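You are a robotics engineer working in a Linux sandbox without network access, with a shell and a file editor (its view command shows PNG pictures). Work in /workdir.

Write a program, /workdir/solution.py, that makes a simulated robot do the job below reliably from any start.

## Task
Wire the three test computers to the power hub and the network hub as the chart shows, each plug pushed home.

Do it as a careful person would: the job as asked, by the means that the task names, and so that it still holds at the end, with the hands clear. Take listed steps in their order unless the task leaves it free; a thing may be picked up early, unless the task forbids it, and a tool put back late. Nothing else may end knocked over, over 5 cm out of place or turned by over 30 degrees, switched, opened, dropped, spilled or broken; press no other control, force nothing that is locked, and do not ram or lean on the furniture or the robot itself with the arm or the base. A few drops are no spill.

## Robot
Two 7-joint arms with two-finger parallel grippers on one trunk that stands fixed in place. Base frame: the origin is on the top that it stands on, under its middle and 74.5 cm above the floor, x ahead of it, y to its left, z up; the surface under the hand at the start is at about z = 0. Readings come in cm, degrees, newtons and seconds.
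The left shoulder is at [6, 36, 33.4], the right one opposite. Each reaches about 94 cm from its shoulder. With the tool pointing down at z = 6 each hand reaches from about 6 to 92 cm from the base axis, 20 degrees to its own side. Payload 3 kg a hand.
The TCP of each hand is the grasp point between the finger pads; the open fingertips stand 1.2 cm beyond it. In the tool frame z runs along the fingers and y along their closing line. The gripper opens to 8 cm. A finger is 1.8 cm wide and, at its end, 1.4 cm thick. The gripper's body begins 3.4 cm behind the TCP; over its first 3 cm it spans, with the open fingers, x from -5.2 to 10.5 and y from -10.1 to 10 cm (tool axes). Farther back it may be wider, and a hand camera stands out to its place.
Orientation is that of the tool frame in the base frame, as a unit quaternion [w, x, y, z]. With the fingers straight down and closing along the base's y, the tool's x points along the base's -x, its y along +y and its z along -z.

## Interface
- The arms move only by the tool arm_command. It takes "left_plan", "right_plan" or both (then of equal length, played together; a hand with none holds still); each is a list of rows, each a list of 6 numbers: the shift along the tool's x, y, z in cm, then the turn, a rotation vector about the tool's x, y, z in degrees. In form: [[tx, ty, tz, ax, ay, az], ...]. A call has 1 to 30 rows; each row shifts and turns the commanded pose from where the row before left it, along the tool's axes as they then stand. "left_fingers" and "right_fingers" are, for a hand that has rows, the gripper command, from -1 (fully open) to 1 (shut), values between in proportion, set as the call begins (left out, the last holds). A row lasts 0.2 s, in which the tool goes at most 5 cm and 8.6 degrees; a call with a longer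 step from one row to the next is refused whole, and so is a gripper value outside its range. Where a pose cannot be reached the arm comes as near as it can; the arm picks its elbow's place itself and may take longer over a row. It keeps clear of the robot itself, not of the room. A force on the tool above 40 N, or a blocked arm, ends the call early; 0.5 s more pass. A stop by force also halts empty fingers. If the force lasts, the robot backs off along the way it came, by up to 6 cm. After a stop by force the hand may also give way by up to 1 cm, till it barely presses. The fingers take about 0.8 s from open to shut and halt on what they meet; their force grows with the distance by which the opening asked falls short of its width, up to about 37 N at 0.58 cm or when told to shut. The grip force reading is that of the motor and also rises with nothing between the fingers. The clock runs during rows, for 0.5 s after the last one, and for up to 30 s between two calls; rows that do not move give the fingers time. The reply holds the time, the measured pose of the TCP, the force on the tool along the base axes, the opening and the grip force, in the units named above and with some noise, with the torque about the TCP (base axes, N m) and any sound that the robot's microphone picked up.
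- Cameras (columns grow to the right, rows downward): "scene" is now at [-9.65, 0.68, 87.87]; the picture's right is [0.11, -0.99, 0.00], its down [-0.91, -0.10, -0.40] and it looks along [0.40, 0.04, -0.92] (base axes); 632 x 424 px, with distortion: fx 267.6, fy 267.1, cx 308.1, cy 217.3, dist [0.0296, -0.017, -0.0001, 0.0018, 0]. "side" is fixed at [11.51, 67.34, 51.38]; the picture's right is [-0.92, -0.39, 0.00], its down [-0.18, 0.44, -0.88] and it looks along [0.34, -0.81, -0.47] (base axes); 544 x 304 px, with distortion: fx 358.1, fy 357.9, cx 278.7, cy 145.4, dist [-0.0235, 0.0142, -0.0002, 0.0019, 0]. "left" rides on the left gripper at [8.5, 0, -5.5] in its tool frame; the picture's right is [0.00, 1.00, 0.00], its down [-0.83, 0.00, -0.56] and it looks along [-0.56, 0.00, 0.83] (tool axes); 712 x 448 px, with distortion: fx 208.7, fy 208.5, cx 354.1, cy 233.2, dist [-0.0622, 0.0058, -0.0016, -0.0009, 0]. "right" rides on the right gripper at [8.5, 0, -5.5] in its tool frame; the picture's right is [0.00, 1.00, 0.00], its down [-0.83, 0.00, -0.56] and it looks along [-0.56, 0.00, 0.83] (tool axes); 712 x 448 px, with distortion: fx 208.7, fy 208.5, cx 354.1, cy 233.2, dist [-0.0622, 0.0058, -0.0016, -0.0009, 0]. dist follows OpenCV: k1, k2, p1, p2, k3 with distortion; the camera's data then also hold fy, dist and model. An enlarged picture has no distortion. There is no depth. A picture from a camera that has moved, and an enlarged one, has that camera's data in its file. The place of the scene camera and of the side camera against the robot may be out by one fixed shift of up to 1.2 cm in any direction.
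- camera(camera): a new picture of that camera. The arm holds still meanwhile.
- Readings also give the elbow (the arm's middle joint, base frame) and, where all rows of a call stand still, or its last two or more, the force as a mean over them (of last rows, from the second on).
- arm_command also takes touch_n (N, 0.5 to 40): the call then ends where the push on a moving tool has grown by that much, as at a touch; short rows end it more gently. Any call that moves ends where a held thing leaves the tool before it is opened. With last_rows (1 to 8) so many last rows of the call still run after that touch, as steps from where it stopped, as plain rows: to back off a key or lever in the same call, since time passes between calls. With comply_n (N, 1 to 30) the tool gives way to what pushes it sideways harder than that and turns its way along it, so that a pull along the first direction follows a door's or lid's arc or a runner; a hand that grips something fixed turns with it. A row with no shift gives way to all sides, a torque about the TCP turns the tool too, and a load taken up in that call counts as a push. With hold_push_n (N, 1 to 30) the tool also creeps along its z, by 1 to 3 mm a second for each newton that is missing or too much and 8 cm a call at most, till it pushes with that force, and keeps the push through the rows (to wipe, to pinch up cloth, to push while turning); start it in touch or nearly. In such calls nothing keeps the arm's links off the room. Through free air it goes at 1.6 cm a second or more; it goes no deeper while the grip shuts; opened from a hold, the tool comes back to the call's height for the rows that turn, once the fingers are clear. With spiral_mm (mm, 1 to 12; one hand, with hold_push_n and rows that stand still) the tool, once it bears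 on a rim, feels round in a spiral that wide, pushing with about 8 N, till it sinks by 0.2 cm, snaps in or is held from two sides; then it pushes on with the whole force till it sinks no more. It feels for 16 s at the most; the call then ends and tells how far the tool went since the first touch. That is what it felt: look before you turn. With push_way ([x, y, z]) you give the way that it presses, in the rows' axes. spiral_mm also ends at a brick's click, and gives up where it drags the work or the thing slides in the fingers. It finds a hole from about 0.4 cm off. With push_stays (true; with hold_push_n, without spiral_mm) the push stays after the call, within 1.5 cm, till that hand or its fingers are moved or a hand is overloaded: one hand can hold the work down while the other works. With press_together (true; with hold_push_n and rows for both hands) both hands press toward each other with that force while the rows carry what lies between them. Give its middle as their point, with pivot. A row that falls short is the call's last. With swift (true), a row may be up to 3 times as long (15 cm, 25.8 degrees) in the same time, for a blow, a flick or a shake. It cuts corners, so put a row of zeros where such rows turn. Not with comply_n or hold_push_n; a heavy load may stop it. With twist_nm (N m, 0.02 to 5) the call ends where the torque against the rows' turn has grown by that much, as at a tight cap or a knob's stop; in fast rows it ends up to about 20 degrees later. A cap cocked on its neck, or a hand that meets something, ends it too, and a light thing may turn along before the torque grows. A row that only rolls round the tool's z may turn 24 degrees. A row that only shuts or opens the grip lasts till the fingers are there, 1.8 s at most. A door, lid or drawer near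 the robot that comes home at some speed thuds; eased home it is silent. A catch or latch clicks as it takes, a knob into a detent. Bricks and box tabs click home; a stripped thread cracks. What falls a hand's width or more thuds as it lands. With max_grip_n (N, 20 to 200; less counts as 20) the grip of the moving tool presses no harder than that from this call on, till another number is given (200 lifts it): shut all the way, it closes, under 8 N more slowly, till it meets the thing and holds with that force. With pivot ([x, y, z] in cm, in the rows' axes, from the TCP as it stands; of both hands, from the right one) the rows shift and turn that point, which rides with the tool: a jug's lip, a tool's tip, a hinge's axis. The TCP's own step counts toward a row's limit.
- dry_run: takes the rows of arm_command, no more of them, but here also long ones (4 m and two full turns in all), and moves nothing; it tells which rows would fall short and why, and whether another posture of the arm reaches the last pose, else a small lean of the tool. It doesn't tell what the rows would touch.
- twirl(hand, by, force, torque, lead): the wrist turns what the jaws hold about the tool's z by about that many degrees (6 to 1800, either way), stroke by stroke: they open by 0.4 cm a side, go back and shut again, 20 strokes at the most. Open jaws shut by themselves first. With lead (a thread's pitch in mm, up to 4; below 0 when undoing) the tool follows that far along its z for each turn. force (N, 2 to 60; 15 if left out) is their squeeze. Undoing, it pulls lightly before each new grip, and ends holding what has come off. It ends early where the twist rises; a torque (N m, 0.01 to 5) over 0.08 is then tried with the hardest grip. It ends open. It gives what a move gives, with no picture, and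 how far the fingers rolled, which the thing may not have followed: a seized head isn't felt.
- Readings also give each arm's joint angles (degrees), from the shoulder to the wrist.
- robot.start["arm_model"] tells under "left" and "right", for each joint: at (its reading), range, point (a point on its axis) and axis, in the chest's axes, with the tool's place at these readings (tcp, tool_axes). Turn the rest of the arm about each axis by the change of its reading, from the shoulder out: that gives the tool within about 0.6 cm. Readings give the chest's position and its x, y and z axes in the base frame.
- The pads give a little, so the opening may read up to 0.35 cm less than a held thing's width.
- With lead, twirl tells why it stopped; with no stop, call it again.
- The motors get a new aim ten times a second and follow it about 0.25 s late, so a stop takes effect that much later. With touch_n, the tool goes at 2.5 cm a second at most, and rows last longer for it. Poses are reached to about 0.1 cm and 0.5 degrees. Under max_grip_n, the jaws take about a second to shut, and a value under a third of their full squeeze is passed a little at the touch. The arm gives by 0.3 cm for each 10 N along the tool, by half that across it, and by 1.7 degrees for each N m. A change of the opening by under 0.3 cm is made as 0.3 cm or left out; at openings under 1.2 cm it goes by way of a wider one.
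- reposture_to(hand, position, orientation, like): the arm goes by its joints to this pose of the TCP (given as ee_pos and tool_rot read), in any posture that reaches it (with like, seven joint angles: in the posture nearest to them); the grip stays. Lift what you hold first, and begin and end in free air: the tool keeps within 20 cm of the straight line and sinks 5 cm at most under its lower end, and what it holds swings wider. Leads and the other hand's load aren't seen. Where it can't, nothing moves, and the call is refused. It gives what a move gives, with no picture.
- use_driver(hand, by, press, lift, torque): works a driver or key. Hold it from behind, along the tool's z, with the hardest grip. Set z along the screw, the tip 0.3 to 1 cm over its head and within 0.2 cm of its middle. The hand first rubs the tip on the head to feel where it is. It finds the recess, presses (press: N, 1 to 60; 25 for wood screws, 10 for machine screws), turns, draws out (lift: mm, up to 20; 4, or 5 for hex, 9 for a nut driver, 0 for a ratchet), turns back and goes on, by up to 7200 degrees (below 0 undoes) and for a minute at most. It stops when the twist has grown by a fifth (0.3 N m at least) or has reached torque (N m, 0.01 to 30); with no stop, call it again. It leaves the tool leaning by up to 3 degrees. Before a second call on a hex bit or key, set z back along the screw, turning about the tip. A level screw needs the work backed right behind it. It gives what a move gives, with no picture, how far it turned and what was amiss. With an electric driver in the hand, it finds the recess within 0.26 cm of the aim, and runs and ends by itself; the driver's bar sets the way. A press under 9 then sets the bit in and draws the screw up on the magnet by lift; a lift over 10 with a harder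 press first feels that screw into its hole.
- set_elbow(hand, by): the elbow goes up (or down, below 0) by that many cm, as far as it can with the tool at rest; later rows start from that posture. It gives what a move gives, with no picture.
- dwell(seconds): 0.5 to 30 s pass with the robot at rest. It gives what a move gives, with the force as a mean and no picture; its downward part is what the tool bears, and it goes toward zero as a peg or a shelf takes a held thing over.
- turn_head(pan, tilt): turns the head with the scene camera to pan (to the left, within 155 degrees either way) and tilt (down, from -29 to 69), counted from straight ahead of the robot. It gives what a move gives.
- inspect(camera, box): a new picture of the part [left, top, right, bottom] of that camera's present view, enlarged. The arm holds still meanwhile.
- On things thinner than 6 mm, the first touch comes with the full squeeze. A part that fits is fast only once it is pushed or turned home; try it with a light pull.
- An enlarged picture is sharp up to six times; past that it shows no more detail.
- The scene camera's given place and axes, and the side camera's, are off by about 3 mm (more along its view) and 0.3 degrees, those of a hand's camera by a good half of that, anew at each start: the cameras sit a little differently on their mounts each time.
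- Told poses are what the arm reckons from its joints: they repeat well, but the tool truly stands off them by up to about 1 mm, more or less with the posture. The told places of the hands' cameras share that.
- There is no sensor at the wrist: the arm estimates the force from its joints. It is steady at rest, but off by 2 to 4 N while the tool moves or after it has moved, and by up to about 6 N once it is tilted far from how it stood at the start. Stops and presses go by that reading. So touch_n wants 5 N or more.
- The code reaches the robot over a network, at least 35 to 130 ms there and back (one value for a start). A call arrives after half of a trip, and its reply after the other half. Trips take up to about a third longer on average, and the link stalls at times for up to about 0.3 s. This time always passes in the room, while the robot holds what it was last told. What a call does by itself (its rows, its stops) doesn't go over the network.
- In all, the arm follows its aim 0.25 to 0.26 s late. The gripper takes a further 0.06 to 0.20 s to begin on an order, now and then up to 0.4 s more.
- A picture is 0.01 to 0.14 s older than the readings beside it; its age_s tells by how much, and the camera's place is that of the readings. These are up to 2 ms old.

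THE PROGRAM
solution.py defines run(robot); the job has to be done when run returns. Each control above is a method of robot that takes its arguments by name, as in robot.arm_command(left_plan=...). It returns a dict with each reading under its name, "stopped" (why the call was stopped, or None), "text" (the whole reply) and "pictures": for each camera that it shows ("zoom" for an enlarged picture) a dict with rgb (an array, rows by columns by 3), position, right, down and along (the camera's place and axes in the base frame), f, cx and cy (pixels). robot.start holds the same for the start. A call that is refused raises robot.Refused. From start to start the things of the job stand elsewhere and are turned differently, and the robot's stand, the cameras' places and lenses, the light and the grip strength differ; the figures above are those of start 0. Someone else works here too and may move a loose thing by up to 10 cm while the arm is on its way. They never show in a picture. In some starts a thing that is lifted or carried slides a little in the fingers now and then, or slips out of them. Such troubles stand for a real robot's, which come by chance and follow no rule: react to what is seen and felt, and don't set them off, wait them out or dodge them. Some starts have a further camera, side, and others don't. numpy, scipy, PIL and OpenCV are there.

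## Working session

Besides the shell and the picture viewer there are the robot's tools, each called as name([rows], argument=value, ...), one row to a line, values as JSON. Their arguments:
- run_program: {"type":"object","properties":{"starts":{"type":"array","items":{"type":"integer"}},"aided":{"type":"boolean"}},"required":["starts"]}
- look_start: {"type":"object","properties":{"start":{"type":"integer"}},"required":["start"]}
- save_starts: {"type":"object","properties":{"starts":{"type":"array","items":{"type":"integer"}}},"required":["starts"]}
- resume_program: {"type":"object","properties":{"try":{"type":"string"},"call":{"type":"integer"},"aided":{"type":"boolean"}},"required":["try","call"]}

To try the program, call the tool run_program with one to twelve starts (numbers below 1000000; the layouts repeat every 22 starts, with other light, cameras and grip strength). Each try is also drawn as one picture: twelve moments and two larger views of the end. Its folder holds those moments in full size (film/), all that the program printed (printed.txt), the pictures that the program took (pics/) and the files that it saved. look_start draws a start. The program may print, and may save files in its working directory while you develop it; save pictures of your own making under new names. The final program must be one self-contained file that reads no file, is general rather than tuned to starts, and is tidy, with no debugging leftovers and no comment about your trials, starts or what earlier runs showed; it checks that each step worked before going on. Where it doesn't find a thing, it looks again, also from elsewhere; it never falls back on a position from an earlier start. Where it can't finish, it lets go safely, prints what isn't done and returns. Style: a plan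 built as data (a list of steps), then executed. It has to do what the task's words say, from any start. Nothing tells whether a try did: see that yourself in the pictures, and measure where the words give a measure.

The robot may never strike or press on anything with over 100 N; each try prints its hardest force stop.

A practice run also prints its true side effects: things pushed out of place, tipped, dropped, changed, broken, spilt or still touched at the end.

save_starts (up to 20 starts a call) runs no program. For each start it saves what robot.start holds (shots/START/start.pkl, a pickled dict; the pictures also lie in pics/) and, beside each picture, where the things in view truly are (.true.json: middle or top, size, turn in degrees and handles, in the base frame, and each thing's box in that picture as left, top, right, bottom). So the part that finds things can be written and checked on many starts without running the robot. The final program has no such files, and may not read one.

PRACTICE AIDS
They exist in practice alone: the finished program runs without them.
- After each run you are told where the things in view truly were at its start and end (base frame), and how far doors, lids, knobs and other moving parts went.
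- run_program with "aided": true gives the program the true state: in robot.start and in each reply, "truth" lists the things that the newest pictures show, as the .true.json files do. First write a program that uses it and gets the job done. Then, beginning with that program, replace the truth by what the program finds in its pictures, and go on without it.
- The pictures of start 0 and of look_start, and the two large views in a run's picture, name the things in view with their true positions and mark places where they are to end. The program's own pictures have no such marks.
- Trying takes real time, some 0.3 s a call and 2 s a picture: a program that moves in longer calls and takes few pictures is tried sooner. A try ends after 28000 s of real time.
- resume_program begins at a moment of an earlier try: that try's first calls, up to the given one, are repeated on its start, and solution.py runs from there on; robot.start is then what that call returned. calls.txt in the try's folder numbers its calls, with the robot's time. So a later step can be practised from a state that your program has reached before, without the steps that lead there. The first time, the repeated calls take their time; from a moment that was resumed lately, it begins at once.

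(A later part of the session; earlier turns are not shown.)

```bash
cd /workdir; cat dev/parts/80_job.py
```

```text
# ------------------------------------------------------------------ the order of the wires

End = namedtuple("End", "plug socket trouble hooked")


def side_of(wire, socket):
    """1 for the left socket of a wire, -1 for the right one."""
    return np.sign(2 * socket.y - sum(end.y for end in wire.sockets))


def hook_pulls(rig, loops, wire, plug, socket):
    """How far each hung wire is dragged aside when a plug whose cable lies under it is lifted over to a socket.

    It counts for more where the plug's cable will bend away from the pull, since the hook then can't slide off.
    """
    y, pulls = across_of(rig, plug.xy), []
    for other, loop in loops.items():
        low, high = sorted(end.y for end in other.sockets)
        leftward = (socket.y - (low if y < low else high)) * (y <= high)
        rightward = ((high if y > high else low) - socket.y) * (y >= low)
        stuck = (rightward if side_of(wire, socket) > 0 else leftward) > 0
        under = smoothstep(within([loop], [plug.xy, *plug.cable[:13:3]]), -1.5, -0.3)
        pulls.append(under * (max(leftward, rightward, 0.0) + 4.0 * stuck))
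    return np.array(pulls)


def loose_end(rig, loops, wire, plug, socket, trouble=0.0):
    """A plug with its socket, and whether it would hook a hung wire badly on its way there."""
    return End(plug, socket, trouble, bool((hook_pulls(rig, loops, wire, plug, socket) > 4.5).any()))


def match_ends(rig, loops, wire, lead):
    """The plugs of a free lead with their sockets, and the trouble of moving each one first, least first.

    The first move should open the fold wide, so that the other plug only turns where it lies: a narrow fold pushes
    it against the rig, and a taut cable drags it. The first plug can be freed from a hook, the second one hardly.
    Like plugs go to the side on which they leave the fold, so that crossed ones come apart.
    """
    across = {plug: across_of(rig, plug.xy) for plug in lead}
    if wire.colour == "black":
        sockets = dict(zip(sorted(lead, key=lambda plug: -plug.width), sorted(wire.sockets, key=lambda socket: socket.kind)))
    else:
        sockets = dict(zip(sorted(lead, key=lambda plug: across_of(rig, plug.half[-11])),
                           sorted(wire.sockets, key=lambda socket: socket.y)))
    pulls = {plug: ((hook_pulls(rig, loops, wire, plug, sockets[plug]) / 6) ** 2).sum() for plug in lead}
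    ends = []
    for plug, socket in sockets.items():
        gap, way = (socket.y - across[plug.partner]) * side_of(wire, socket), max(depth_of(rig, plug.xy) - 4, 4.0)
        span = np.hypot(gap, depth_of(rig, plug.partner.xy) - BODY - RELIEF)
        trouble = (0.7 * max(3 - gap, 0) + 0.03 * way * max(10 - gap, 0) + 0.03 * max(gap - 18, 0) + 0.3 * max(span - 28, 0)
                   + min(pulls[plug], 1.0) + min(2 * pulls[plug.partner], 6.0) + 6.0 * plug.pinned)
        ends.append(loose_end(rig, loops, wire, plug, socket, trouble))
    return sorted(ends, key=lambda end: end.trouble)


def in_the_way(course, lead):
    """How much a cable along a course would hinder taking the plugs of a lead."""
    return sum(smoothstep(np.linalg.norm(course - plug.xy, axis=1).min(), 3.6, 2.0) for plug in lead)


def upset(rig, crossed, ends, other):
    """How much the wiring of a lead would upset another that crosses it.

    One that lies wholly on top is thrown into disorder. Where the two are clasped, one has to go first: the other
    is lifted where it lies on top near a plug, and dragged along.
    """
    if len({crossing.under for crossing in crossed}) < 2:
        return 7.0 * any(crossing.under for crossing in crossed)
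    middle = across_of(rig, middle_of(other))
    away = {plug: (socket.y - across_of(rig, plug.xy)) * np.sign(across_of(rig, plug.xy) - middle) for plug, socket, *_ in ends}
    return sum(np.interp(behind, [8.0, 15.0], [2.5, 0.4]) + 0.15 * max(away[plug], 0.0)
               for plug, behind, under in crossed if under)


def order_wires(bench, hung, wires, leads):
    """The wires in the order that leaves the fewest plugs under cables, each with where its lead lies."""
    rig, crossed = bench.rig, {pair: crossings(bench, *pair) for pair in itertools.permutations(leads, 2)}

    @functools.cache
    def hindered(wire, lead, other):
        return (in_the_way(np.concatenate([plug.half for plug in other]), lead)
                + upset(rig, crossed[lead, other], match_ends(rig, {}, wire, lead), other))

    @functools.cache
    def alone(wire, lead, before):
        loops = {**hung, **{other: likely_loop(rig, other) for other in before}}
        depths = [within([loop], [plug.xy]) for loop in loops.values() for plug in lead]
        return match_ends(rig, loops, wire, lead)[0].trouble + np.interp(depths, [-3.5, 0, 4, 7], [0, 0.7, 0.8, 0.3]).sum()

    def trouble(order):
        order = [(wire, lead) for wire, lead in order if lead]
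        return sum(alone(wire, lead, frozenset(other for other, _ in order[:k]))
                   + sum(hindered(wire, lead, later) for _, later in order[k + 1:]) for k, (wire, lead) in enumerate(order))

    shares = []
    for colour in sorted({wire.colour for wire in wires}):
        own = [wire for wire in wires if wire.colour == colour]
        found = ([lead for lead in leads if lead[0].colour == colour] + [None] * len(own))[:len(own)]
        shares.append([list(zip(own, share)) for share in itertools.permutations(found)])
    best = min((order for share in itertools.product(*shares) for order in itertools.permutations(sum(share, []))),
               key=trouble)
    return [(wire, lead and middle_of(lead)) for wire, lead in sorted(best, key=lambda item: item[1] is None)]


# ------------------------------------------------------------------ the job

class Job:
    """The state of the work, and the steps that advance it; each step tells whether it worked.

    One hand works at a time while the other is parked. Each suits the side of the bench away from its shoulder.
    """

    VIEWPOINTS = ((-14.0, -1.0), (-9.0, 9.0), (-9.0, -9.0), (-17.0, 5.0))

    def __init__(self, robot):
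        self.robot, self.sounds = robot, []
        self.hands = [Hand(robot, name, self.sounds) for name in ("right", "left")]
        self.hand = self.wires = self.doubted = None
        self.seated, self.loops, self.failures, self.fumbles, self.drags_left = {}, {}, [], 0, 18
        self.setbacks, self.droops, self.tippings = Counter(), Counter(), Counter()

    @property
    def rig(self):
        return self.hand.rig

    @property
    def room(self):
        return Room(self.hand, self.seated, self.loops)

    def room_for(self, hand, *poses):
        """The room of either hand, once it has gone to its lookout and on through some poses."""
        return Room(hand, self.seated, self.loops, [self.lookout(hand), *poses])

    def over_rig(self, x, y, z, pitch=0.0):
        return Pose(at_height(on_rig(self.rig, [x, y, 0.0]), z), self.rig[3], pitch)

    def lookout(self, hand, viewpoint=0):
        """The pose from which a hand sees the whole bench in front of the rig."""
        x, y = self.VIEWPOINTS[viewpoint % len(self.VIEWPOINTS)]
        eye = at_height(on_rig(hand.rig, [x, y, 0.0]), 45.0)
        eye[1] = np.clip(eye[1], hand.arm.shoulder[1] - 54, hand.arm.shoulder[1] + 54)
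        return camera_pose(eye, hand.rig[3], -25.0)

    def come_up(self, viewpoint=0):
        hand = self.hand
        if np.linalg.norm(hand.aim.place - self.lookout(hand, viewpoint).place) < 0.5:
            return
        twisted = abs(hand.aim.yaw - self.rig[3]) > 120
        goal = hand.aim.at(28.0)._replace(pitch=-10.0) if twisted else self.lookout(hand, viewpoint)
        hand.move(*self.room.retreat(hand.aim), goal, rest=2)
        if twisted or abs(hand.joints[2]) > 12:
            hand.swing_to(self.lookout(hand, viewpoint))

    def hands_in_turn(self):
        return sorted(self.hands, key=lambda hand: hand is not self.hand)

    def use(self, hand):
        """Parks the working hand if it is the other one, and brings this one over the bench."""
        if hand is not self.hand:
            if self.hand:
                self.come_up()
                self.hand.park()
            self.hand = hand
            hand.swing_to(self.lookout(hand))

    # -------------------------------------------------------------- getting ready

    def find_rig(self):
        rig = spot_rig(View(self.robot.start["pictures"]["scene"]))
        for hand in self.hands:
            hand.park()
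        for pan in (0.0, -30.0, 30.0):
            if rig is None:
                self.robot.turn_head(pan=pan, tilt=60.0)
                rig = spot_rig(View(self.robot.camera(camera="scene")["pictures"]["scene"]))
        for hand in self.hands:
            hand.rig = rig
        return rig is not None

    def measure_sockets(self):
        """Lets each hand measure the sockets for itself; one that can't takes no part in the work."""
        self.hands = [hand for hand in self.hands if self.calibrate(hand)]
        if self.hands:
            self.use(self.hands[-1])
        return bool(self.hands)

    def face_sockets(self, y, back, zoom, **fingers):
        """A picture of the sockets round a place in their row, or None where the arm doesn't get to."""
        for pitch in (0.0, -10.0, -20.0):
            pose = self.over_rig(-back - 0.08 * pitch, y, 10.0, pitch)
            if self.hand.arm.may_reach(pose) and self.room.passes(pose):
                self.hand.move(pose, rest=2, **fingers)
                return self.hand.look(on_rig(self.rig, [0.0, y, 0.5]), zoom)
        return None

    def calibrate(self, hand):
        """Calibrates a hand's camera on its open fingers, then fits the rig to the rims of the sockets."""
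        self.use(hand)
        middle = [socket for socket in SOCKETS.values() if abs(socket.y) < 11]
        for y, back in ((0.0, 3.0), (2.0, 4.5), (-3.0, 2.0), (4.0, 3.0)):
            view = self.face_sockets(y, back, 2.2, opening=8.0)
            shift = view and camera_shift(view, hand.opening)
            if shift is not None:
                hand.shift = shift
                view.eye = view.tcp + view.tool @ (CAMERA_PLACE + shift)
                rig, share = fit_rims([view], search_rims(view, self.rig, middle), middle, [1, 1, 1, 2])
                if share > 0.5:
                    views = [view, self.face_sockets(17.0, back, 3.0), self.face_sockets(-17.0, back, 3.0)]
                    rig, share = fit_rims(list(filter(None, views)), rig, list(SOCKETS.values()), [1, 1, 1, 2])
                if share > 0.5:
                    hand.rig = rig
                    return True
        return False

    def read_wiring(self):
        for hand, (x, y, z) in itertools.product(self.hands[::-1], ((3, 0, 36), (0, 3, 33), (5, -3, 40), (-4, 0, 36))):
            pose = self.over_rig(x, y, z)
            if hand.arm.may_reach(pose):
                self.use(hand)
                hand.move(self.over_rig(-3.0, y, z), pose, rest=1)
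                self.wires = read_chart(hand.look(on_rig(self.rig, [14.0, 0.0, 5.0]), 2.2), self.rig)
                if self.wires:
                    return True
        return False

    # -------------------------------------------------------------- looking

    def survey(self, viewpoint=0):
        """The map of the whole bench in front of the rig; notes where the joined wires hang."""
        self.come_up(viewpoint)
        views = [self.hand.look(at_height(on_rig(self.rig, [-17.0, side, 0.0]), 0.0), 2.45) for side in (14.0, -14.0)]
        bench = Bench(views, self.rig, on_rig(self.rig, [-18.0, 0.0, 0.0]), (22.0, 42.0))
        self.loops = {wire: traced_loop(bench, wire) for wire in self.wires if self.joined(wire)}
        return bench

    def loose_leads(self, bench, colour):
        wires = [wire for wire in self.wires if wire.colour == colour and not self.joined(wire)]
        anchors = [socket for wire in wires for socket in wire.sockets if socket in self.seated]
        return find_leads(bench, colour, len(wires), anchors, self.seated) if wires else []

    def free_leads(self, bench):
        return [lead for colour in bench.maps for lead in self.loose_leads(bench, colour) if not lead[1].socket]

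    def joined(self, wire):
        return all(socket in self.seated for socket in wire.sockets)

    def close_pose(self, hand, plug):
        """The pose from which a hand best sees a plug from above, or None."""
        room, middle = self.room_for(hand), at_height(plug.xy - 1.5 * heading(plug.yaw)[:2], 21.0)
        away = unit(at_height(middle - hand.arm.shoulder, 0.0))
        options = sorted(itertools.product((0, 3, -3, 6, -6), (-25, -35, -12, 0), (0, 30, -30)),
                         key=lambda option: 0.3 * abs(option[0]) + 0.03 * abs(option[1] + 25) + 0.01 * abs(option[2]))
        poses = (camera_pose(middle + ahead * away, hand.rig[3] + yaw, pitch) for ahead, pitch, yaw in options)
        return next((pose for pose in poses if room.admits(pose, 8.0) and room.passes(pose)), None)

    def look_closely(self, pose, plug):
        """The map round a plug from above, and the plug on it; None for a plug that has gone."""
        middle = at_height(plug.xy - 1.5 * heading(plug.yaw)[:2], 0.0)
        self.hand.move(pose, rest=1)
        bench = Bench([self.hand.look(middle, 2.4)], self.rig, middle, (12.0, 14.0), 0.05)
        return bench, refine_plug(bench, plug)

    # -------------------------------------------------------------- making room

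    def drag(self, plugs, choose):
        """Moves a lead along the bench by the best grasp that choose(room, plug) finds; tells whether it set about it."""
        options = []
        for hand, (rank, plug) in itertools.product(self.hands_in_turn(), enumerate(plugs if self.drags_left else ())):
            trouble = 1.0 * (hand is not self.hand) + 0.7 * rank
            grasp = all(trouble < total for total, *_ in options) and choose(self.room_for(hand), plug)
            if grasp:
                options.append((trouble + grasp.cost, hand, plug, grasp))
        if options:
            _, hand, plug, grasp = min(options, key=lambda option: option[0])
            self.use(hand)
            self.drags_left -= 1
            if self.pick_up(plug, grasp):
                hand.move(grasp.leave, stride=0.5, touch_n=6.5)
                self.release()
        return bool(options)

    def draw_back(self, bench, lead):
        """Draws back a free lead if a plug of it lies too near the rig."""
        shift, near = way_back(bench, lead), [plug for plug in lead if depth_of(self.rig, plug.xy) <= NEAREST]
        return shift is not None and self.drag(sorted(near, key=lambda plug: depth_of(self.rig, plug.xy)),
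                                               lambda room, plug: choose_draw(bench, room, plug, shift, self.failures))

    def fetch(self, bench, ends):
        """Pulls a plug that can't be made out into the open."""
        return self.drag([end.plug for end in ends if not end.plug.score],
< truncated lines 293-355 >
...ags += 1
                continue
            choice = self.choose_end(bench, [end for end in ends if end.plug.score])
            if not choice:
                misses += 1
                continue
            end, plug, grasp = choice
            near = plug.partner.xy
            if self.pick_up(plug, grasp):
                self.deliver(bench, wire, end, self.square_up(end.socket, grasp))
        self.setbacks[wire] += not self.joined(wire)
        return self.joined(wire)

    def deliver(self, bench, wire, end, grasp):
        """Takes the held plug to the socket that it fits, or else lays it down where it can be taken better."""
        hand, behind, side = self.hand, grasp.hold.behind, side_of(wire, end.socket)
        lift = hand.tcp[2] - grasp_pose(grasp).place[2] + roll_lift(grasp.roll, grasp.opening)
        empty = [socket for socket in sorted(wire.sockets, key=lambda socket: socket != end.socket) if socket not in self.seated]
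        socket = next((socket for socket in empty if self.holds_plug_for(socket)), None)
        on_its_side = not socket and any(abs(hand.gripped - SHAPES[other.kind].height) < 0.09 for other in wire.sockets)
        droop, left = 0.0, grasp_pose(grasp)
        if grasp.leave:
            hand.move(grasp.leave, stride=0.5, touch_n=6.5)
            left = hand.aim.at(left.place[2])
        if socket and grasp.direct:
            if self.push_in(socket, planned_grip(socket.kind, grasp.pitch, behind, lift), end.hooked):
                self.seated[socket] = wire.colour
                return
            droop = self.droops[socket]
        else:
            self.failures.append(end.plug.xy)
        pitches = [grasp.pitch + (-1) ** grasp.backward * share * (droop + 10) for share in (1.0, 0.6, 0.3, 0.0)]
        rest = choose_rest(bench, self.room, end.plug, grasp, end.socket, side, pitches[3 * (behind > TAIL):], self.failures)
        self.tippings[end.socket] += on_its_side
        if not (rest and on_its_side and self.tippings[end.socket] > 1 and self.tip_over(rest, self.tippings[end.socket])):
            self.put_down(rest or left, 4.0 if behind > TAIL + 0.3 else TRAVEL_Z)

    def holds_plug_for(self, socket):
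        return SHAPES[socket.kind].width - 0.09 < self.hand.gripped < SHAPES[socket.kind].widest

    def pick_up(self, plug, grasp):
        """Takes hold as planned, and tells whether something of about the right thickness is in the fingers.

        Where sweeping keeps failing it is left out, since it also moves a plug that lies on top of the cable.
        """
        hand, pose, thin = self.hand, grasp_pose(grasp), grasp.hold.behind > TAIL
        if not hand.move(pose.at(TRAVEL_Z + 1), opening=grasp.opening, rest=1):
            hand.unreached.append(pose)
            return False
        spot = at_height(pose.place, 0.5)
        if self.doubted is None or np.linalg.norm(plug.xy - self.doubted) > 0.5:
            if not still_there(Bench([hand.look(spot, 3.0)], self.rig, spot, (6.0, 6.0), 0.05), plug, grasp.hold.behind):
                self.doubted = plug.xy
                return False
        if grasp.entry and self.fumbles % 3 != 2:
            hand.move(grasp.entry.at(TRAVEL_Z), opening=0.0, rest=3)
            if hand.move(grasp.entry, stride=0.5, touch_n=9.0):
                hand.move(pose.moved(SWEEP_LIFT * UP), stride=0.4, touch_n=9.0)
            hand.set_fingers(grasp.opening)
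        else:
            hand.move(pose.moved(3.8 * UP), stride=1.0)
        if not hand.stopped:
            hand.move(pose, stride=0.3, touch_n=9.0)
        if np.linalg.norm(hand.tcp - pose.place) < 0.45:
            hand.set_fingers(0.0)
            if 0.19 < hand.gripped < (0.8 if thin else 1.75):
                self.fumbles = 0
                return True
            hand.set_fingers(grasp.opening)
        elif not hand.stopped:
            hand.unreached.append(pose)
        self.failures.append(pose.place[:2])
        self.fumbles += 1
        self.withdraw()
        return False

    def square_up(self, socket, grasp):
        """Takes a plug that the fingers have caught by its edges anew with the hand rolled; returns the grasp."""
        hand, widest = self.hand, SHAPES[socket.kind].widest
        for roll in (0.0, 13.0, -13.0) if socket.kind != "round" else ():
            rolled = grasp._replace(roll=roll, opening=widest + 0.5)
            if hand.gripped > widest and self.room.clears(grasp_pose(rolled), rolled.opening):
                hand.move(hand.aim.moved(0.3 * UP), opening=rolled.opening, rest=2)
                hand.move(grasp_pose(rolled), stride=0.3, touch_n=9.0)
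                hand.set_fingers(0.0)
                grasp = rolled
        return grasp

    def carry(self, pose, z=TRAVEL_Z):
        """Takes what the hand holds over the other cables to above a pose; tells whether it still holds it."""
        hand, width = self.hand, self.hand.opening
        if hand.rise_to(z, stride=0.5, touch_n=7.0):
            hand.move(pose.at(hand.aim.place[2]), stride=0.5, touch_n=7.0)
        return hand.opening > max(0.6 * width, 0.1)

    def put_down(self, pose, z):
        """Lays down what the hand holds: along the bench where the way is short, else by way of a height."""
        hand = self.hand
        if np.linalg.norm(pose.place - hand.aim.place) < 7.0:
            hand.move(hand.aim.at(max(hand.aim.place[2], pose.place[2] + 0.6)), stride=0.5)
            hand.move(pose.moved(0.6 * UP), stride=0.5, touch_n=7.0)
        elif not self.carry(pose, z):
            return self.release()
        hand.move(pose._replace(place=at_height(hand.aim.place, pose.place[2] + 0.1), yaw=hand.aim.yaw), stride=0.5, touch_n=9.0)
        self.release()

    def release(self):
        self.hand.set_fingers(self.hand.opening + 1.2)
        self.withdraw()

    def withdraw(self):
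        """Takes the empty hand up from among the cables. One that clings to a finger is slackened till it lets go."""
        hand = self.hand
        hand.rise_to(3.8, stride=1.0)
        hand.set_fingers(1.3)
        for aside in (0.0, 3.0, -6.0):
            way = self.room.retreat(hand.aim)
            if not way or hand.move(*way, stride=0.8, touch_n=6.5):
                return
            slack = hand.aim.at(TRAVEL_Z).moved(turn(self.rig[3]) @ [2.0, aside, 0.0])
            if hand.stopped and self.room.admits(slack, 1.3):
                hand.move(slack, stride=0.5, touch_n=9.0)

    def tip_over(self, rest, count):
        """Rolls a plug that lay on its side and lets it settle, one way or the other by turns."""
        hand, above = self.hand, rest.at(8.5)
        for roll in np.array([55.0, -55.0]) * (-1) ** count:
            rolled = above._replace(roll=roll)
            away = rolled.moved(-5.0 * rolled.axes[:, 2])
            if self.room.clears(rolled, 3.0) and self.room.passes(above, rolled, away, above.at(14.0)):
                if self.carry(above, above.place[2]):
                    hand.move(rolled, rest=1)
                hand.set_fingers(3.0)
                hand.move(away, above.at(14.0), stride=2.0)
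                return True
        return False

    def look_at_grip(self, socket, grip, hooked):
        """Brings the held plug before its socket, nose first, and measures on the way how it sits in the fingers.

        A hooked cable slides off toward the back when the plug is turned well into its way.
        """
        hand, views = self.hand, []
        ready = pushing_pose(self.rig, socket, grip, -LOOK_GAP)
        ready = ready.at(max(TRAVEL_Z, ready.place[2] + 1.2))
        side = np.copysign(1.0, in_rig(self.rig, ready.place)[1] - in_rig(self.rig, hand.tcp)[1])
        hand.rise_to(TRAVEL_Z, stride=1.5)
        for angle in (55 * side, 22 * side, -22 * side, 0.0)[not hooked:]:
            aside = ready.moved(-1.5 * heading(self.rig[3]))._replace(yaw=ready.yaw + angle)
            way = [hand.aim.toward(aside, 0.15)._replace(yaw=aside.yaw), aside] if abs(angle) > 30 else [aside]
            if self.room.passes(*way, ready):
                break
        for poses in (way, [ready]):
            hand.move(*poses, stride=1.5, rest=1)
            views.append(hand.look(hand.tcp + 0.7 * hand.axes[:, 2], 4.0))
        return measure_grip(views, socket.kind, grip)

    def push_in(self, socket, grip, hooked):
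        """Pushes the held plug home and lets go. A miss is felt round in a spiral, a jam is eased by tilting."""
        hand, shape, forward = self.hand, SHAPES[socket.kind], heading(self.rig[3])

        def snapped():
            return self.sounds[heard:][-1:] == ["snap"]

        for attempt, tilt in enumerate((0.0, 0.0, 5.0, -5.0)):
            seen = self.look_at_grip(socket, grip, hooked and not attempt)
            if not shape.width - 0.2 < hand.gripped < shape.widest + 0.1:
                return False
            if not attempt:
                self.droops[socket] = 30.0 * (self.droops[socket] < 15) if seen is None else 0.7 * (seen[2] - grip[2])
            grip = grip if seen is None else seen
            for lean in (tilt, tilt - 3.0, tilt + 3.0):
                before, home = (pushing_pose(self.rig, socket, grip, depth, lean) for depth in (-0.7, shape.tip))
                if self.room.clears(home.moved(-0.6 * forward), shape.width) and self.room.passes(before, home):
                    break
            else:
                return False
            heard = len(self.sounds)
            hand.move(before.moved(-0.7 * forward), stride=0.5, touch_n=12.0)
            hand.move(before, stride=0.5, rest=2)
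            hand.move(before, rest=1)
            hand.move(home.moved(0.9 * forward), stride=0.2, touch_n=24.0, loaded=True)
            if not snapped():
                hand.shift_by(-0.1 * forward, loaded=True)
                hand.command([STILL] * 2, hold_push_n=25.0, spiral_mm=5.0, push_way=list(map(float, hand.axes.T @ forward)))
                hand.take_measured()
            if snapped():
                self.let_go(shape)
                return True
            hand.shift_by(((before.place - hand.tcp) @ forward - 0.7) * forward, stride=0.4)
        return False

    def let_go(self, shape):
        """Eases the push on a plug in its socket, opens just enough and rises."""
        hand, forward = self.hand, heading(self.rig[3])
        hand.shift_by(((hand.tcp - hand.aim.place) @ forward) * forward, loaded=True)
        hand.set_fingers(shape.width + 0.45)
        hand.shift_by(4.0 * UP - 0.2 * forward, stride=1.0)

    # -------------------------------------------------------------- checking

    def press_home(self, socket):
        """Takes the plug in a socket and presses it home; a socket found empty is noted as such."""
        shape, forward = SHAPES[socket.kind], heading(self.rig[3])
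        for hand, pitch in itertools.product(self.hands_in_turn(), (4, 12, -4, -10)):
            pose = pushing_pose(hand.rig, socket, planned_grip(socket.kind, pitch, 0.5), shape.tip)
            if self.room_for(hand).passes(pose.at(TRAVEL_Z + 2), pose):
                self.use(hand)
                hand.rise_to(TRAVEL_Z + 2)
                hand.move(pose.at(TRAVEL_Z + 2), opening=shape.width + 0.5, rest=2)
                if hand.move(pose, stride=0.3, touch_n=9.0):
                    hand.set_fingers(0.0)
                    if self.holds_plug_for(socket):
                        hand.shift_by(2.0 * forward, stride=0.2, touch_n=22.0, loaded=True)
                    else:
                        del self.seated[socket]
                return self.let_go(shape)

    def check_seats(self):
        """Looks at the plugs that were put in and presses home the doubtful ones, or all if a loose one isn't seen."""
        pops, sound = self.sounds.count("pop"), set()
        self.sounds.clear()
        for y in (18.2, 8.0, 0.0, -8.0, -18.2):
            sockets = [socket for socket in self.seated if abs(socket.y - y) < 4]
            for hand in self.hands_in_turn() if sockets else ():
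                self.use(hand)
                hand.rise_to(TRAVEL_Z + 2)
                view = self.face_sockets(y, 3.0, 4.0, opening=8.0)
                if view:
                    sound |= {socket for socket in sockets if sits_home(view, self.rig, socket)}
                    break
        doubtful = [socket for socket in self.seated if socket not in sound]
        for socket in sorted(self.seated if len(doubtful) < pops else doubtful, key=lambda socket: socket.y):
            self.press_home(socket)

    # -------------------------------------------------------------- the end

    def lay_out(self, count):
        """Finds so many free leads, from other places if need be, and draws back those that lie too near the rig."""
        found = []
        while len(found) < len(self.VIEWPOINTS) and not any(len(leads) >= count for _, leads in found):
            bench = self.survey(len(found))
            found.append((bench, self.free_leads(bench)))
            if any(self.draw_back(bench, lead) for lead in found[-1][1]):
                found = []
        return max(found, key=lambda item: len(item[1]))

    def plan_wiring(self):
        """The wires still to be joined, each with where its lead lies: begun ones first, troublesome ones last."""
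        self.check_seats()
        wires = [wire for wire in self.wires if not self.joined(wire) and self.setbacks[wire] < 3]
        fresh = [wire for wire in wires if self.seated.keys().isdisjoint(wire.sockets)]
        order = [(wire, None) for wire in wires if wire not in fresh]
        if fresh:
            bench, leads = self.lay_out(len(fresh))
            order += order_wires(bench, self.loops, fresh, leads)
        return sorted(order, key=lambda item: self.setbacks[item[0]])

    def stand_clear(self):
        if self.hand:
            self.hand.set_fingers(max(self.hand.opening + 0.4, 1.9))
            self.come_up()


Step = namedtuple("Step", "what action arguments")


def run(robot):
    job = Job(robot)
    preparation = [Step("find the rig", job.find_rig, ()),
                   Step("measure the sockets", job.measure_sockets, ()),
                   Step("read the chart", job.read_wiring, ())]
    for step in preparation:
        if not step.action(*step.arguments):
            job.stand_clear()
            print(f"Nothing is wired: could not {step.what}.")
            return
    for _ in range(12):
        try:
            plan = [Step(f"join {wire.sockets[0].name} to {wire.sockets[1].name}", job.connect, (wire, near))
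                    for wire, near in job.plan_wiring()]
            if not plan:
                break
            for step in plan:
                if not step.action(*step.arguments):
                    break
        except robot.Refused:
            job.stand_clear()
    job.stand_clear()
    undone = [f"Not done: {a.name} to {b.name}." for _, (a, b) in job.wires if not {a, b} <= set(job.seated)]
    print("\n".join(undone) or "All six leads are in as the chart shows.")
```

```bash
cd /workdir; cat dev/parts/50_grasp.py
```

```text
# ------------------------------------------------------------------ where the hand fits

FINGER, TRAVEL_Z, SWEEP_LIFT, LOOK_GAP = 1.45, 7.4, 1.22, 1.6
HEAD_POST = np.array([-10.0, 0.0])
ROBOT_FEET = ((0.0, 0.0, 6.5), (4.0, 36.0, 12.8), (4.0, -36.0, 12.8))
HAND_BULGES, BULGE_ROOM = np.array([[0, 7, -7], [0, -7, -7], [8.5, 0, -6], [0, 0, -FLANGE]]), [14.0, 14.0, 13.0, 18.0]
NEAREST, ROOMY = 6.8, 9.0
HAND_UNDERSIDE = np.concatenate([block([-2.15, 0.0, 2.15], np.linspace(-10.3, 10.3, 21), [-3.4]),
                                 block([-2.15, 2.15], np.linspace(-10.3, 10.3, 11), [-5.5]),
                                 block([-5.4, -4.1, -2.9], [-1.9, 0.0, 1.9], [-4.4, -6.0]),
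                                 block([7.5, 9.6], [-1.7, 0.0, 1.7], [-5.1]), block([11.0], [-1.7, 1.7], [-7.0])])
FINGER_OUTLINE = np.concatenate([block([-0.9, 0.9], [0.0, FINGER], [1.2, 0.3, -0.5, -1.0]),
                                 block([-1.05, 1.05], [2.7], [-2.1])])


class Room:
    """What a hand has to keep clear of, and where its arm can go next, or after it has passed through some poses."""

    def __init__(self, hand, seated, loops, via=()):
        self.rig, self.arm, self.unreached = hand.rig, hand.arm, hand.unreached
        self.seats, self.loops = [socket.y for socket in seated], list(loops.values())
        self.joints, self.pose = hand.joints, hand.aim
        if via:
            self.joints, self.pose = self.arm.follow(self.joints, [self.pose, *via])[-1], via[-1]

    def top(self, points):
        """The height to keep above: over the rig, its rail, the plugs in it, what stands beside the work, and the robot."""
        x, y, _ = np.moveaxis(in_rig(self.rig, points), -1, 0)
        top = np.where(np.abs(y) > 45, np.inf, np.where(np.abs(y) > 36, 3.6, 0.0))
        for foot_x, foot_y, radius in ROBOT_FEET:
            top[np.hypot(points[:, 0] - foot_x, points[:, 1] - foot_y) < radius] = np.inf
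        top = np.maximum(top, 2.4 * ((x > -1.0) & (np.abs(y) < RIG_HALF + 3)))
        for seat in self.seats:
            top = np.maximum(top, 5.0 * (np.abs(y - seat) < np.interp(x, [-7.0, -6.0, -3.0], [0.0, 0.7, 1.1])))
        return np.maximum(top, (BOX_TOP + 0.25) * ((x > -0.35) & (np.abs(y) < RIG_HALF + 0.4)))

    def clears(self, pose, opening):
        axes, finger = pose.axes, FINGER_OUTLINE + [0, opening / 2, 0]
        points = pose.place + np.concatenate([HAND_UNDERSIDE, finger, finger * [1, -1, 1]]) @ axes.T
        return bool((points[:, 2] > self.top(points)).all() and points[:len(HAND_UNDERSIDE), 2].min() > 1.5
                    and abs(in_rig(self.rig, pose.place - FLANGE * axes[:, 2])[1]) < 39)

    def admits(self, pose, opening):
        return self.arm.may_reach(pose) and self.clears(pose, opening)

    def retreat(self, pose):
        """The way up from the work to where the hand may turn and travel freely, toward the middle of its reach."""
        reach = at_height(pose.place - self.arm.shoulder, 0.0)
        shift, pitch = (-2 * unit(reach), pose.pitch) if np.linalg.norm(reach) > 60 else (2 * heading(self.rig[3]), -10.0)
        way = pose.at(TRAVEL_Z + 2), Pose(at_height(pose.place + shift, 20.0), pose.yaw, pitch)
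        return [step for step in way if step.place[2] > pose.place[2] + 0.5]

    def passes(self, *poses):
        """Whether the arm can go through poses and up again, clear of its stops, the robot itself and the side wall."""
        if any(np.linalg.norm(pose.place - other.place) < 4 and abs(pose.yaw - other.yaw) < 45
               for pose in poses for other in self.unreached):
            return False
        way = [self.pose, *poses, *self.retreat(poses[-1])]
        bulges = np.array([pose.place + HAND_BULGES @ pose.axes.T for pose in steps_between(way, 4.0, 15.0)])
        if (np.linalg.norm(bulges[..., :2] - self.arm.shoulder[:2] * [1, -1], axis=-1) < BULGE_ROOM).any():
            return False
        course = self.arm.follow(self.joints, way)
        elbows = np.array([self.arm.frames(joints)[2][3] for joints in course[::2]])
        return (self.arm.within_range(course) and in_rig(self.rig, elbows)[:, 1].min() > -37.5
                and np.linalg.norm(elbows[:, :2] - HEAD_POST, axis=1).min() > 17)


class Clutter:
    """All that lies round some plugs of a lead and their cables: rigid is the other plugs, soft is the cables."""

    def __init__(self, bench, *plugs):
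        self.bench, self.own, others = bench, bench.maps[plugs[0].colour], bench.others(plugs[0].colour)
        same = self.own
        for plug in plugs:
            forward = heading(plug.yaw)[:2]
            width = max(plug.width, SHAPES[plug.kind].width) + 0.45
            width += 0.9 * abs((plug.xy - bench.eye[:2]) @ heading(plug.yaw + 90)[:2]) / bench.eye[2]
            same = same * (1 - np.maximum(bench.stroke(plug.xy + np.outer([-1.1, 1.7], forward), width),
                                          bench.stroke(np.concatenate([[plug.xy], plug.cable[:40]]), 0.9)))
            others = others * (1 - bench.stroke(plug.xy + np.outer([1.5, 2.1], forward), width))
        self.rigid = np.zeros_like(same)
        for other in bench.plugs:
            if other.score > 0.55 and other.width > 0.8 and all(np.linalg.norm(other.xy - plug.xy) > 0.9 for plug in plugs):
                self.rigid = np.maximum(self.rigid, self.outline(other))
        self.soft = (smoothstep(np.maximum(same, others), 0.35, 0.7) * (1 - self.rigid)).astype(np.float32)

    def outline(self, plug):
        shape = SHAPES[plug.kind]
        front, half = BODY / 2 + shape.tip, shape.width / 2
        corners = np.array([[front, half], [front, -half], [-1.3, -half], [-1.9, 0.0], [-1.3, half]])
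        corners = np.round(self.bench.pixels(plug.xy + spun(corners, np.array(plug.yaw)))).astype(np.int32)
        return cv2.fillPoly(np.zeros(self.bench.seen.shape, np.float32), [corners], 1.0)

    def area(self, image, xy, yaw, xs, ys):
        """How many square cm of a map lie in a pair of strips, one on each side of a heading."""
        across = np.linspace(*ys, max(int((ys[1] - ys[0]) / 0.15), 2))
        grid = patch_of(np.linspace(*xs, int((xs[1] - xs[0]) / 0.2)), np.concatenate([across, -across]))
        share = self.bench.at(image, np.asarray(xy)[..., None, :] + spun(grid, np.array(yaw))).mean(-1)
        return 2 * (xs[1] - xs[0]) * (ys[1] - ys[0]) * share

    def hindrance(self, xy, yaw, opening):
        """How much is in the way of fingers that come down either side of a point."""
        inner, outer = opening / 2, opening / 2 + FINGER
        strips = ((self.rigid, 25.0, (0.0, outer + 0.15)), (self.rigid, 1.0, (outer, outer + 0.6)),
                  (self.soft, 1.8, (0.0, inner)), (self.soft, 0.7, (inner, outer + 0.1)))
        return sum(weight * self.area(image, xy, yaw, (-1.15, 1.0), ys) for image, weight, ys in strips)


# ------------------------------------------------------------------ taking a plug

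Hold = namedtuple("Hold", "behind xy yaw width most_skew most_lift")
Grasp = namedtuple("Grasp", "cost hold yaw pitch roll opening backward direct entry leave", defaults=[False, None, None])
BODY_GRIPS, PITCHES, ROLLS = (0.0, 0.7), (4, 12, 20, -4, -10, -16, -22, -30), (0, 5, 10)


def roll_lift(roll, opening):
    """How much higher rolled fingers take a plug, since the lower one has to stay off the bench."""
    return (opening / 2 + FINGER - 0.7) * abs(np.sin(np.radians(roll)))


def finger_pose(xy, yaw, pitch, roll=0.0, opening=0.0):
    """The pose with the fingertips just off the bench and their pads either side of a point."""
    lean = np.radians(pitch)
    above = 1.2 * np.cos(lean) + 0.87 * abs(np.sin(lean)) - 0.43 + roll_lift(roll, opening)
    axis = at_height(xy, 0.55 + 0.7 * abs(np.sin(np.radians(roll))))
    return Pose(axis + turn(yaw, 0.0, roll) @ [-0.15 - 0.95 * np.tan(lean), 0.0, above], yaw, pitch, roll)


def grasp_pose(grasp):
    return finger_pose(grasp.hold.xy, grasp.yaw, grasp.pitch, grasp.roll, grasp.opening)


def planned_grip(kind, pitch, behind, lift=0.0):
    """A grip is where a plug's middle is ahead of the TCP and above it, and the hand's pitch against the plug."""
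    ahead, _, above = [behind, 0.0, SHAPES[kind].height / 2 - lift] - finger_pose(np.zeros(2), 0.0, pitch).place
    return np.array([ahead, above, pitch])


def pushing_pose(rig, socket, grip, depth, tilt=0.0):
    """The pose that puts the tip of a held plug so deep into a socket."""
    to_tip = [grip[0] + BODY / 2 + SHAPES[socket.kind].tip, 0.0, grip[1]]
    return Pose(on_rig(rig, [depth, socket.y, 0.0]) - turn(rig[3], tilt) @ to_tip, rig[3], grip[2] + tilt)


def holds_on(plug, kind):
    """The places at which the fingers can take a plug: its body, its relief and the cable behind it."""
    forward, width = heading(plug.yaw)[:2], max(plug.width, SHAPES[kind].width)
    most_skew, most_lift = {"patch": (30.0, 0.45), "flat": (24.0, 0.33), "round": (24.0, 0.2)}[kind]
    holds = [Hold(behind, plug.xy - behind * forward, plug.yaw, width, most_skew, most_lift) for behind in BODY_GRIPS]
    holds.append(Hold(TAIL + 0.2, plug.xy - (TAIL + 0.2) * forward, plug.yaw, 0.7, 30.0, 0.17))
    return holds + [Hold(TAIL + 0.5 * k, plug.cable[k], yaw_of(plug.cable[k - 2] - plug.cable[k + 2]), CABLE, 36.0, 0.0)
                    for k in (2, 4, 6, 9, 12, *range(14, 35, 2)) if k < len(plug.cable) - 2]


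def choose_entry(clutter, room, xy, pose, opening):
    """Where shut fingers come down beside the cables that cross a point, to sweep them aside; None if none do."""
    if clutter.area(clutter.soft, xy, pose.yaw, (-1.4, 1.2), (0.0, opening / 2 + 0.6)) < 0.04:
        return None
    offsets = patch_of(*[np.arange(-4.5, 4.6, 0.3)] * 2)
    shifts = spun(offsets, np.array(pose.yaw))
    costs = (4 * clutter.area(clutter.soft, xy + shifts, pose.yaw, (-1.25, 1.1), (0.0, FINGER + 0.15))
             + 0.15 * np.linalg.norm(offsets, axis=1) + 0.15 * np.maximum(-offsets[:, 0], 0))
    entries = (pose.moved([*shift, SWEEP_LIFT]) for shift in shifts[np.argsort(costs)])
    return next((entry for entry in entries if room.admits(entry, 0.0)), None)


def choose_leave(clutter, room, plug, pose, entry, opening):
    """The low pose to which a plug is drawn back, out from under cables, before it is lifted.

    None if it lies open, or if the fingers would pull along a cable that crosses behind them.
    """
    leave = pose.moved(0.5 * UP - 3.0 * heading(plug.yaw))
    way = (leave.place - (entry or pose).place)[:2]
    covered = clutter.area(clutter.soft, plug.xy, plug.yaw, (-1.4, 3.0), (0.0, 1.6)) > 0.04
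    barred = clutter.area(clutter.soft, leave.place[:2], yaw_of(way), (0.3 - np.linalg.norm(way), 0.9), (0.0, 1.0)) > 0.25
    return leave if covered and not barred and room.admits(leave, opening) else None


def ways_to_take(clutter, room, holds, failures):
    """All grasps on some holds, each with the trouble that it promises in itself."""
    for hold in holds:
        thin = hold.behind > TAIL
        trouble = 2.5 * sum(np.linalg.norm(hold.xy - failure) < 0.9 for failure in failures)
        if thin:
            trouble += 8 * (1 - clutter.bench.at(clutter.own, hold.xy + patch_of(*[[-0.1, 0, 0.1]] * 2)).max())
            trouble += 6 * sum(smoothstep(abs(within([loop], [hold.xy])), 2.2, 1.0) for loop in room.loops)
        for skew, half_turns in itertools.product(np.linspace(-1, 1, 7) * hold.most_skew, (-2, -1, 0, 1, 2)):
            yaw, backward = hold.yaw + skew + 180 * half_turns, half_turns % 2 == 1
            pitches = [pitch for pitch in PITCHES if room.arm.may_reach(finger_pose(hold.xy, yaw, pitch))]
            for narrow, play in enumerate((1.6, 0.9) if thin else (0.85, 0.55)) if pitches else ():
                opening = hold.width / np.cos(np.radians(skew)) + 1.8 * abs(np.tan(np.radians(skew))) + play
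                cost = (trouble + (skew / 24) ** 2 + 0.6 * narrow + 1.5 * backward
                        + (1 + 2 * thin) * clutter.hindrance(hold.xy, yaw, opening))
                for pitch, roll in itertools.product(pitches, ROLLS):
                    if roll_lift(roll, opening) <= hold.most_lift:
                        yield Grasp(float(cost + 3 * roll_lift(roll, opening)), hold, yaw, pitch,
                                    -roll * np.sign(wrap(yaw - room.rig[3])), opening, backward)


def first_workable(clutter, room, grasps, leave_from, onward):
    """The cheapest grasp that hand and arm can carry out, with how it is entered and left.

    leave_from(pose, entry, opening) gives the low pose to go to first, if any; onward(grasp) lists the later poses.
    """
    barred = set()
    for grasp in sorted(grasps, key=lambda grasp: grasp.cost):
        pose, sort = grasp_pose(grasp), (grasp.hold.behind // 3, grasp.yaw // 15, grasp.pitch, grasp.direct)
        if sort not in barred and room.clears(pose, grasp.opening):
            entry = choose_entry(clutter, room, grasp.hold.xy, pose, grasp.opening)
            leave = leave_from(pose, entry, grasp.opening)
            path = [pose.at(TRAVEL_Z + 1), entry or pose, pose, leave or pose, (leave or pose).at(TRAVEL_Z), *onward(grasp)]
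            if room.clears(leave or pose, grasp.opening) and room.passes(*path):
                return grasp._replace(entry=entry, leave=leave)
            barred.add(sort)
    return None


def choose_grasp(bench, room, plug, socket, failures, droop):
    """The best way to take a plug: by its body, ready for its socket, or else anywhere that lets it be moved.

    droop is how far its nose is expected to point down.
    """
    clutter, shape, grasps = Clutter(bench, plug), SHAPES[socket.kind], []
    grips = {(behind, pitch): planned_grip(socket.kind, pitch + droop, behind)
             for behind, pitch in itertools.product(BODY_GRIPS, PITCHES)}
    ready = {key for key, grip in grips.items() if room.admits(pushing_pose(room.rig, socket, grip, shape.tip), shape.width)}
    holds = [hold for hold in holds_on(plug, socket.kind) if hold.behind < 11]
    other_leg = plug.partner.half[:25]
    doubled = {hold.behind: 5 * (hold.behind > TAIL) * smoothstep(np.linalg.norm(other_leg - hold.xy, axis=1).min(), 1.4, 0.8)
               for hold in holds}
    for grasp in ways_to_take(clutter, room, holds, failures):
        behind = grasp.hold.behind
        direct = (behind, grasp.pitch) in ready and not grasp.backward
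        cost = grasp.cost + 0.02 * abs(grasp.pitch + droop - 4) + (0.6 * behind if direct else 3.5 + 0.25 * behind)
        cost += doubled[behind]
        grasps.append(grasp._replace(cost=cost, direct=direct))

    def onward(grasp):
        if not grasp.direct:
            return []
        before, home = (pushing_pose(room.rig, socket, grips[grasp.hold.behind, grasp.pitch], depth)
                        for depth in (-LOOK_GAP, 1.5))
        return [before.at(TRAVEL_Z), before, home]

    return first_workable(clutter, room, grasps, functools.partial(choose_leave, clutter, room, plug), onward)


def choose_drag(bench, room, plug, costs, motion, failures):
    """The best way to take the cable behind a plug and move it along the bench.

    costs(hold) tells how ill a hold suits, and motion(pose) where the hand is to go from a pose.
    """
    clutter = Clutter(bench, plug)
    holds = [hold for hold in holds_on(plug, plug.kind) if hold.behind > TAIL + 1 and costs(hold) < 4]
    grasps = [grasp._replace(cost=grasp.cost + 0.02 * abs(grasp.pitch - 4) + costs(grasp.hold))
              for grasp in ways_to_take(clutter, room, holds, failures)]
    return first_workable(clutter, room, [grasp for grasp in grasps if grasp.cost < 6],
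                          lambda pose, *_: motion(pose).moved(0.5 * UP), lambda _: [])


def choose_draw(bench, room, plug, shift, failures):
    """How to take a lead, best at its fold, and draw it along."""
    return choose_drag(bench, room, plug, lambda hold: min(0.5 * abs(hold.behind - TAIL - CABLE_LENGTH / 2), 1.5),
                       lambda pose: pose.moved(shift), failures)


def way_back(bench, lead):
    """The shift that takes a lead well clear of the rig, or None where it lies far enough or would only run into others."""
    depth = min(depth_of(bench.rig, plug.xy) for plug in lead)
    if depth > NEAREST:
        return None
    clutter, inward, options = Clutter(bench, *lead), 0.6 * across_of(bench.rig, middle_of(lead)), []
    for angle in np.arange(-45.0, 46.0, 7.5):
        shift = (depth - ROOMY) / np.cos(np.radians(angle)) * heading(bench.rig[3] + angle)
        met = sum(clutter.area(3 * clutter.rigid + clutter.soft, plug.xy + np.outer([0.3, 0.65, 1.0], shift[:2]),
                               plug.yaw, (-2.3, 2.5), (0.0, 1.8)).max() for plug in lead)
        options.append((met + 0.012 * abs(angle - inward), shift))
    cost, shift = min(options, key=lambda option: option[0])
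    return shift if cost < 1.2 or depth < 3.0 else None


def choose_fetch(bench, room, plug, failures):
    """How to take the cable of a plug that can't be made out and pull it into the open, without straining its other end."""
    shift = 7.0 * unit(unit(at_height(plug.cable[16] - plug.xy, 0.0)) - heading(bench.rig[3]))

    def costs(hold):
        strain = np.linalg.norm(hold.xy + shift[:2] - plug.partner.tail) + hold.behind - CABLE_LENGTH + 2
        return 0.2 * abs(hold.behind - 8) + 2 * max(strain, 0.0)

    return choose_drag(bench, room, plug, costs, lambda pose: pose.moved(shift), failures)


def choose_swing(bench, room, plug, side, failures):
    """How to take a lead behind the hung wires and get one plug out from under them: back, and to a side."""
    clutter, fold, options = Clutter(bench, plug), plug.cable[32], []
    front = np.array([plug.xy, plug.xy + BODY * heading(plug.yaw)[:2], *plug.cable[:13:3]])

    def swung(points, angle, back):
        return fold + spun(points - fold + back * unit(plug.cable[14] - plug.xy), np.array(angle))

    def motion(pose):
        place = swung(pose.place[None, :2], *best)[0]
        return pose._replace(place=at_height(place, pose.place[2]), yaw=pose.yaw + best[0])

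    for angle, back in itertools.product(np.arange(-60.0, 61.0, 6.0), (0.0, 2.0, 4.0, 6.0, 8.0)):
        moved, yaw = swung(front, angle, back), plug.yaw + angle
        options.append((0.03 * abs(angle) - 0.01 * side * angle + 0.15 * back
                        + np.interp(within(room.loops, moved), [-3.0, -1.8, 8.0], [0.0, 0.5, 12.0])
                        + 0.5 * max(9 - depth_of(bench.rig, moved[0]), 0.0) + 0.02 * max(abs(wrap(yaw - bench.rig[3])) - 65, 0)
                        + clutter.area(2 * clutter.rigid + 0.5 * clutter.soft, moved[0], yaw, (-2.5, 3.0), (0.0, 3.0)),
                        angle, back))
    best = min(options)[1:]
    if not any(best):
        return None
    return choose_drag(bench, room, plug, lambda hold: 0.15 * hold.behind + max(within(room.loops, [hold.xy]) + 2.5, 0.0),
                       motion, failures)


def choose_rest(bench, room, plug, grasp, socket, side, pitches, failures):
    """The pose at which to let go so that a plug lies free, turned toward the rig, on that side of its other end.

    The stiff cable should be drawn out on the way, since it rises in an arch when it is pushed together. The hand
    should stay within the loops of the hung cables that lie over it, or it drags them along. Where only one arm
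    reaches the socket, the plug must not lie too near that arm's shoulder.
    """
    rig, clutter, held, behind = bench.rig, Clutter(bench, plug), room.pose, grasp.hold.behind
    facing = held.yaw + 180 * grasp.backward
    over = [loop for loop in room.loops if within([loop], [held.place[:2]]) > -1.5]
    spots = patch_of(np.arange(-20.0, -4.9, 1.0), np.arange(-30.0, 29.1, 1.0))
    xy = rig[:2] + spots @ turn(rig[3])[:2, :2].T
    gap, options = side * (spots[:, 1] - across_of(rig, plug.partner.xy)), []
    goal = on_rig(rig, [0.0, socket.y, 0.0])[:2]
    near, far = sorted(room.arm.shoulder[:2] * [[1, 1], [1, -1]], key=lambda shoulder: np.linalg.norm(goal - shoulder))
    cramped = np.maximum(29 - np.linalg.norm(xy - near, axis=1), 0) * (np.linalg.norm(goal - far) > 78)
    for outward in (0.0, 20.0, 40.0, side * wrap(facing - rig[3])):
        yaw = rig[3] + side * outward
        holds = xy - behind * heading(yaw)[:2]
        span, shift = np.linalg.norm(holds - plug.partner.tail, axis=1), holds - held.place[:2]
        pushed = (10 * (heading(yaw) - heading(facing))[:2] - shift) @ heading(facing)[:2]
        costs = (2.5 * clutter.area(clutter.rigid, xy, yaw, (-2.5, 3.5), (0.0, 3.6))
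                 + 0.6 * clutter.area(clutter.soft, xy, yaw, (-2.0, 3.0), (0.0, 2.8))
                 + clutter.area(clutter.rigid + 0.3 * clutter.soft, xy, yaw, (-2.0 - max(behind, 3), -2.0), (0.0, 2.2))
                 + 0.15 * np.linalg.norm(shift, axis=1) + 0.35 * np.maximum(pushed, 0)
                 + np.interp(spots[:, 0], [-20, -10, -7, -5], [1.2, 0.0, 2.0, 7.0]) + 1.5 * cramped
                 + 0.02 * np.abs(outward - np.clip(2.5 * (gap - 4), 0, 35)) + 0.03 * max(abs(outward) - 45, 0)
                 + 0.5 * np.maximum(4 - gap, 0) + 0.1 * np.maximum(16 - span, 0) + 2 * np.maximum(span + behind - 26, 0)
                 + sum(3.0 * (np.linalg.norm(xy - place, axis=1) < 2.5) for place in failures)
                 + sum(np.array([max(1 - within([loop], [hold]), 0.0) for hold in holds]) for loop in over))
        options += [(cost + 0.5 * rank, hold, held.yaw + wrap(yaw - facing), pitch)
                    for cost, hold in zip(costs, holds) for rank, pitch in enumerate(pitches)]
    rests = (finger_pose(*option[1:]) for option in sorted(options, key=lambda option: option[0]))
    rests = itertools.islice((rest for rest in rests if room.admits(rest, 2.5)), 300)
    return next((rest for rest in rests if room.passes(rest.at(4.0), rest)), None)
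```

```bash
cd /workdir; sed -n 285,362p dev/parts/80_job.py
```

```text
        """Draws back a free lead if a plug of it lies too near the rig."""
        shift, near = way_back(bench, lead), [plug for plug in lead if depth_of(self.rig, plug.xy) <= NEAREST]
        return shift is not None and self.drag(sorted(near, key=lambda plug: depth_of(self.rig, plug.xy)),
                                               lambda room, plug: choose_draw(bench, room, plug, shift, self.failures))

    def fetch(self, bench, ends):
        """Pulls a plug that can't be made out into the open."""
        return self.drag([end.plug for end in ends if not end.plug.score],
                         lambda room, plug: choose_fetch(bench, room, plug, self.failures))

    def unhook(self, bench, end):
        """Swings a plug out from under the hung wires if it would hook one of them."""
        side = np.sign(end.socket.y - across_of(self.rig, end.plug.xy))
        return end.hooked and self.drag([end.plug], lambda room, plug: choose_swing(bench, room, plug, side, self.failures))

    def make_room(self, bench, ends, misses):
        """Moves a lead whose loose ends can't be taken well where they lie; tells whether it set about it."""
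        return (ends and self.unhook(bench, ends[0]) or len(ends) == 2 and self.draw_back(bench, [end.plug for end in ends])
                or misses > 0 and self.fetch(bench, ends))

    # -------------------------------------------------------------- one wire

    def loose_ends(self, wire, leads, near):
        """The plugs that could go in next, each with its socket."""
        empty = [socket for socket in wire.sockets if socket not in self.seated]
        if len(empty) == 1:
            return [loose_end(self.rig, self.loops, wire, a, empty[0]) for a, b in leads if b.socket in wire.sockets]
        free = sorted((lead for lead in leads if not lead[1].socket),
                      key=lambda lead: 0 if near is None else np.linalg.norm(middle_of(lead) - near))
        return match_ends(self.rig, self.loops, wire, free[0]) if free else []

    def choose_end(self, bench, ends):
        """Picks the end and the hand that suit best and looks closely; returns the end, its plug and the grasp."""
        options = []
        for end, hand in itertools.product(ends, self.hands):
            cramped = max(52 - np.linalg.norm(end.plug.xy - hand.arm.shoulder[:2]), 0.0)
            options.append((end.trouble + 0.03 * cramped + 0.4 * (hand is not self.hand), end, hand))
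        ranked = []
        for trouble, end, hand in sorted(options, key=lambda option: option[0]):
            pose = all(trouble < total for total, *_ in ranked) and self.close_pose(hand, end.plug)
            room = pose and self.room_for(hand, pose)
            grasp = room and choose_grasp(bench, room, end.plug, end.socket, self.failures, self.droops[end.socket])
            if grasp:
                ranked.append((trouble + grasp.cost, end, hand, pose))
        for _, end, hand, pose in sorted(ranked, key=lambda option: option[0]):
            self.use(hand)
            close, plug = self.look_closely(pose, end.plug)
            grasp = plug and choose_grasp(close, self.room, plug, end.socket, self.failures, self.droops[end.socket])
            if grasp:
                return end, plug, grasp
            self.come_up()
        return None

    def connect(self, wire, near):
        """Plugs in both ends of a wire, moving a plug to a better place first where it lies badly.

        It breaks off where another plug has come out meanwhile.
        """
        misses, drags, others = 0, 0, set(self.seated) - set(wire.sockets)
        for _ in range(14):
            if self.joined(wire) or misses > len(self.VIEWPOINTS):
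                break
            self.come_up(misses)
            if "pop" in self.sounds:
                self.check_seats()
                if not others <= set(self.seated):
                    return False
            bench = self.survey(misses)
            ends = self.loose_ends(wire, self.loose_leads(bench, wire.colour), near)
            if drags < 2 + 2 * len(self.seated.keys() & wire.sockets) + bool(misses) and self.make_room(bench, ends, misses):
                drags += 1
                continue
            choice = self.choose_end(bench, [end for end in ends if end.plug.score])
            if not choice:
                misses += 1
                continue
            end, plug, grasp = choice
            near = plug.partner.xy
```

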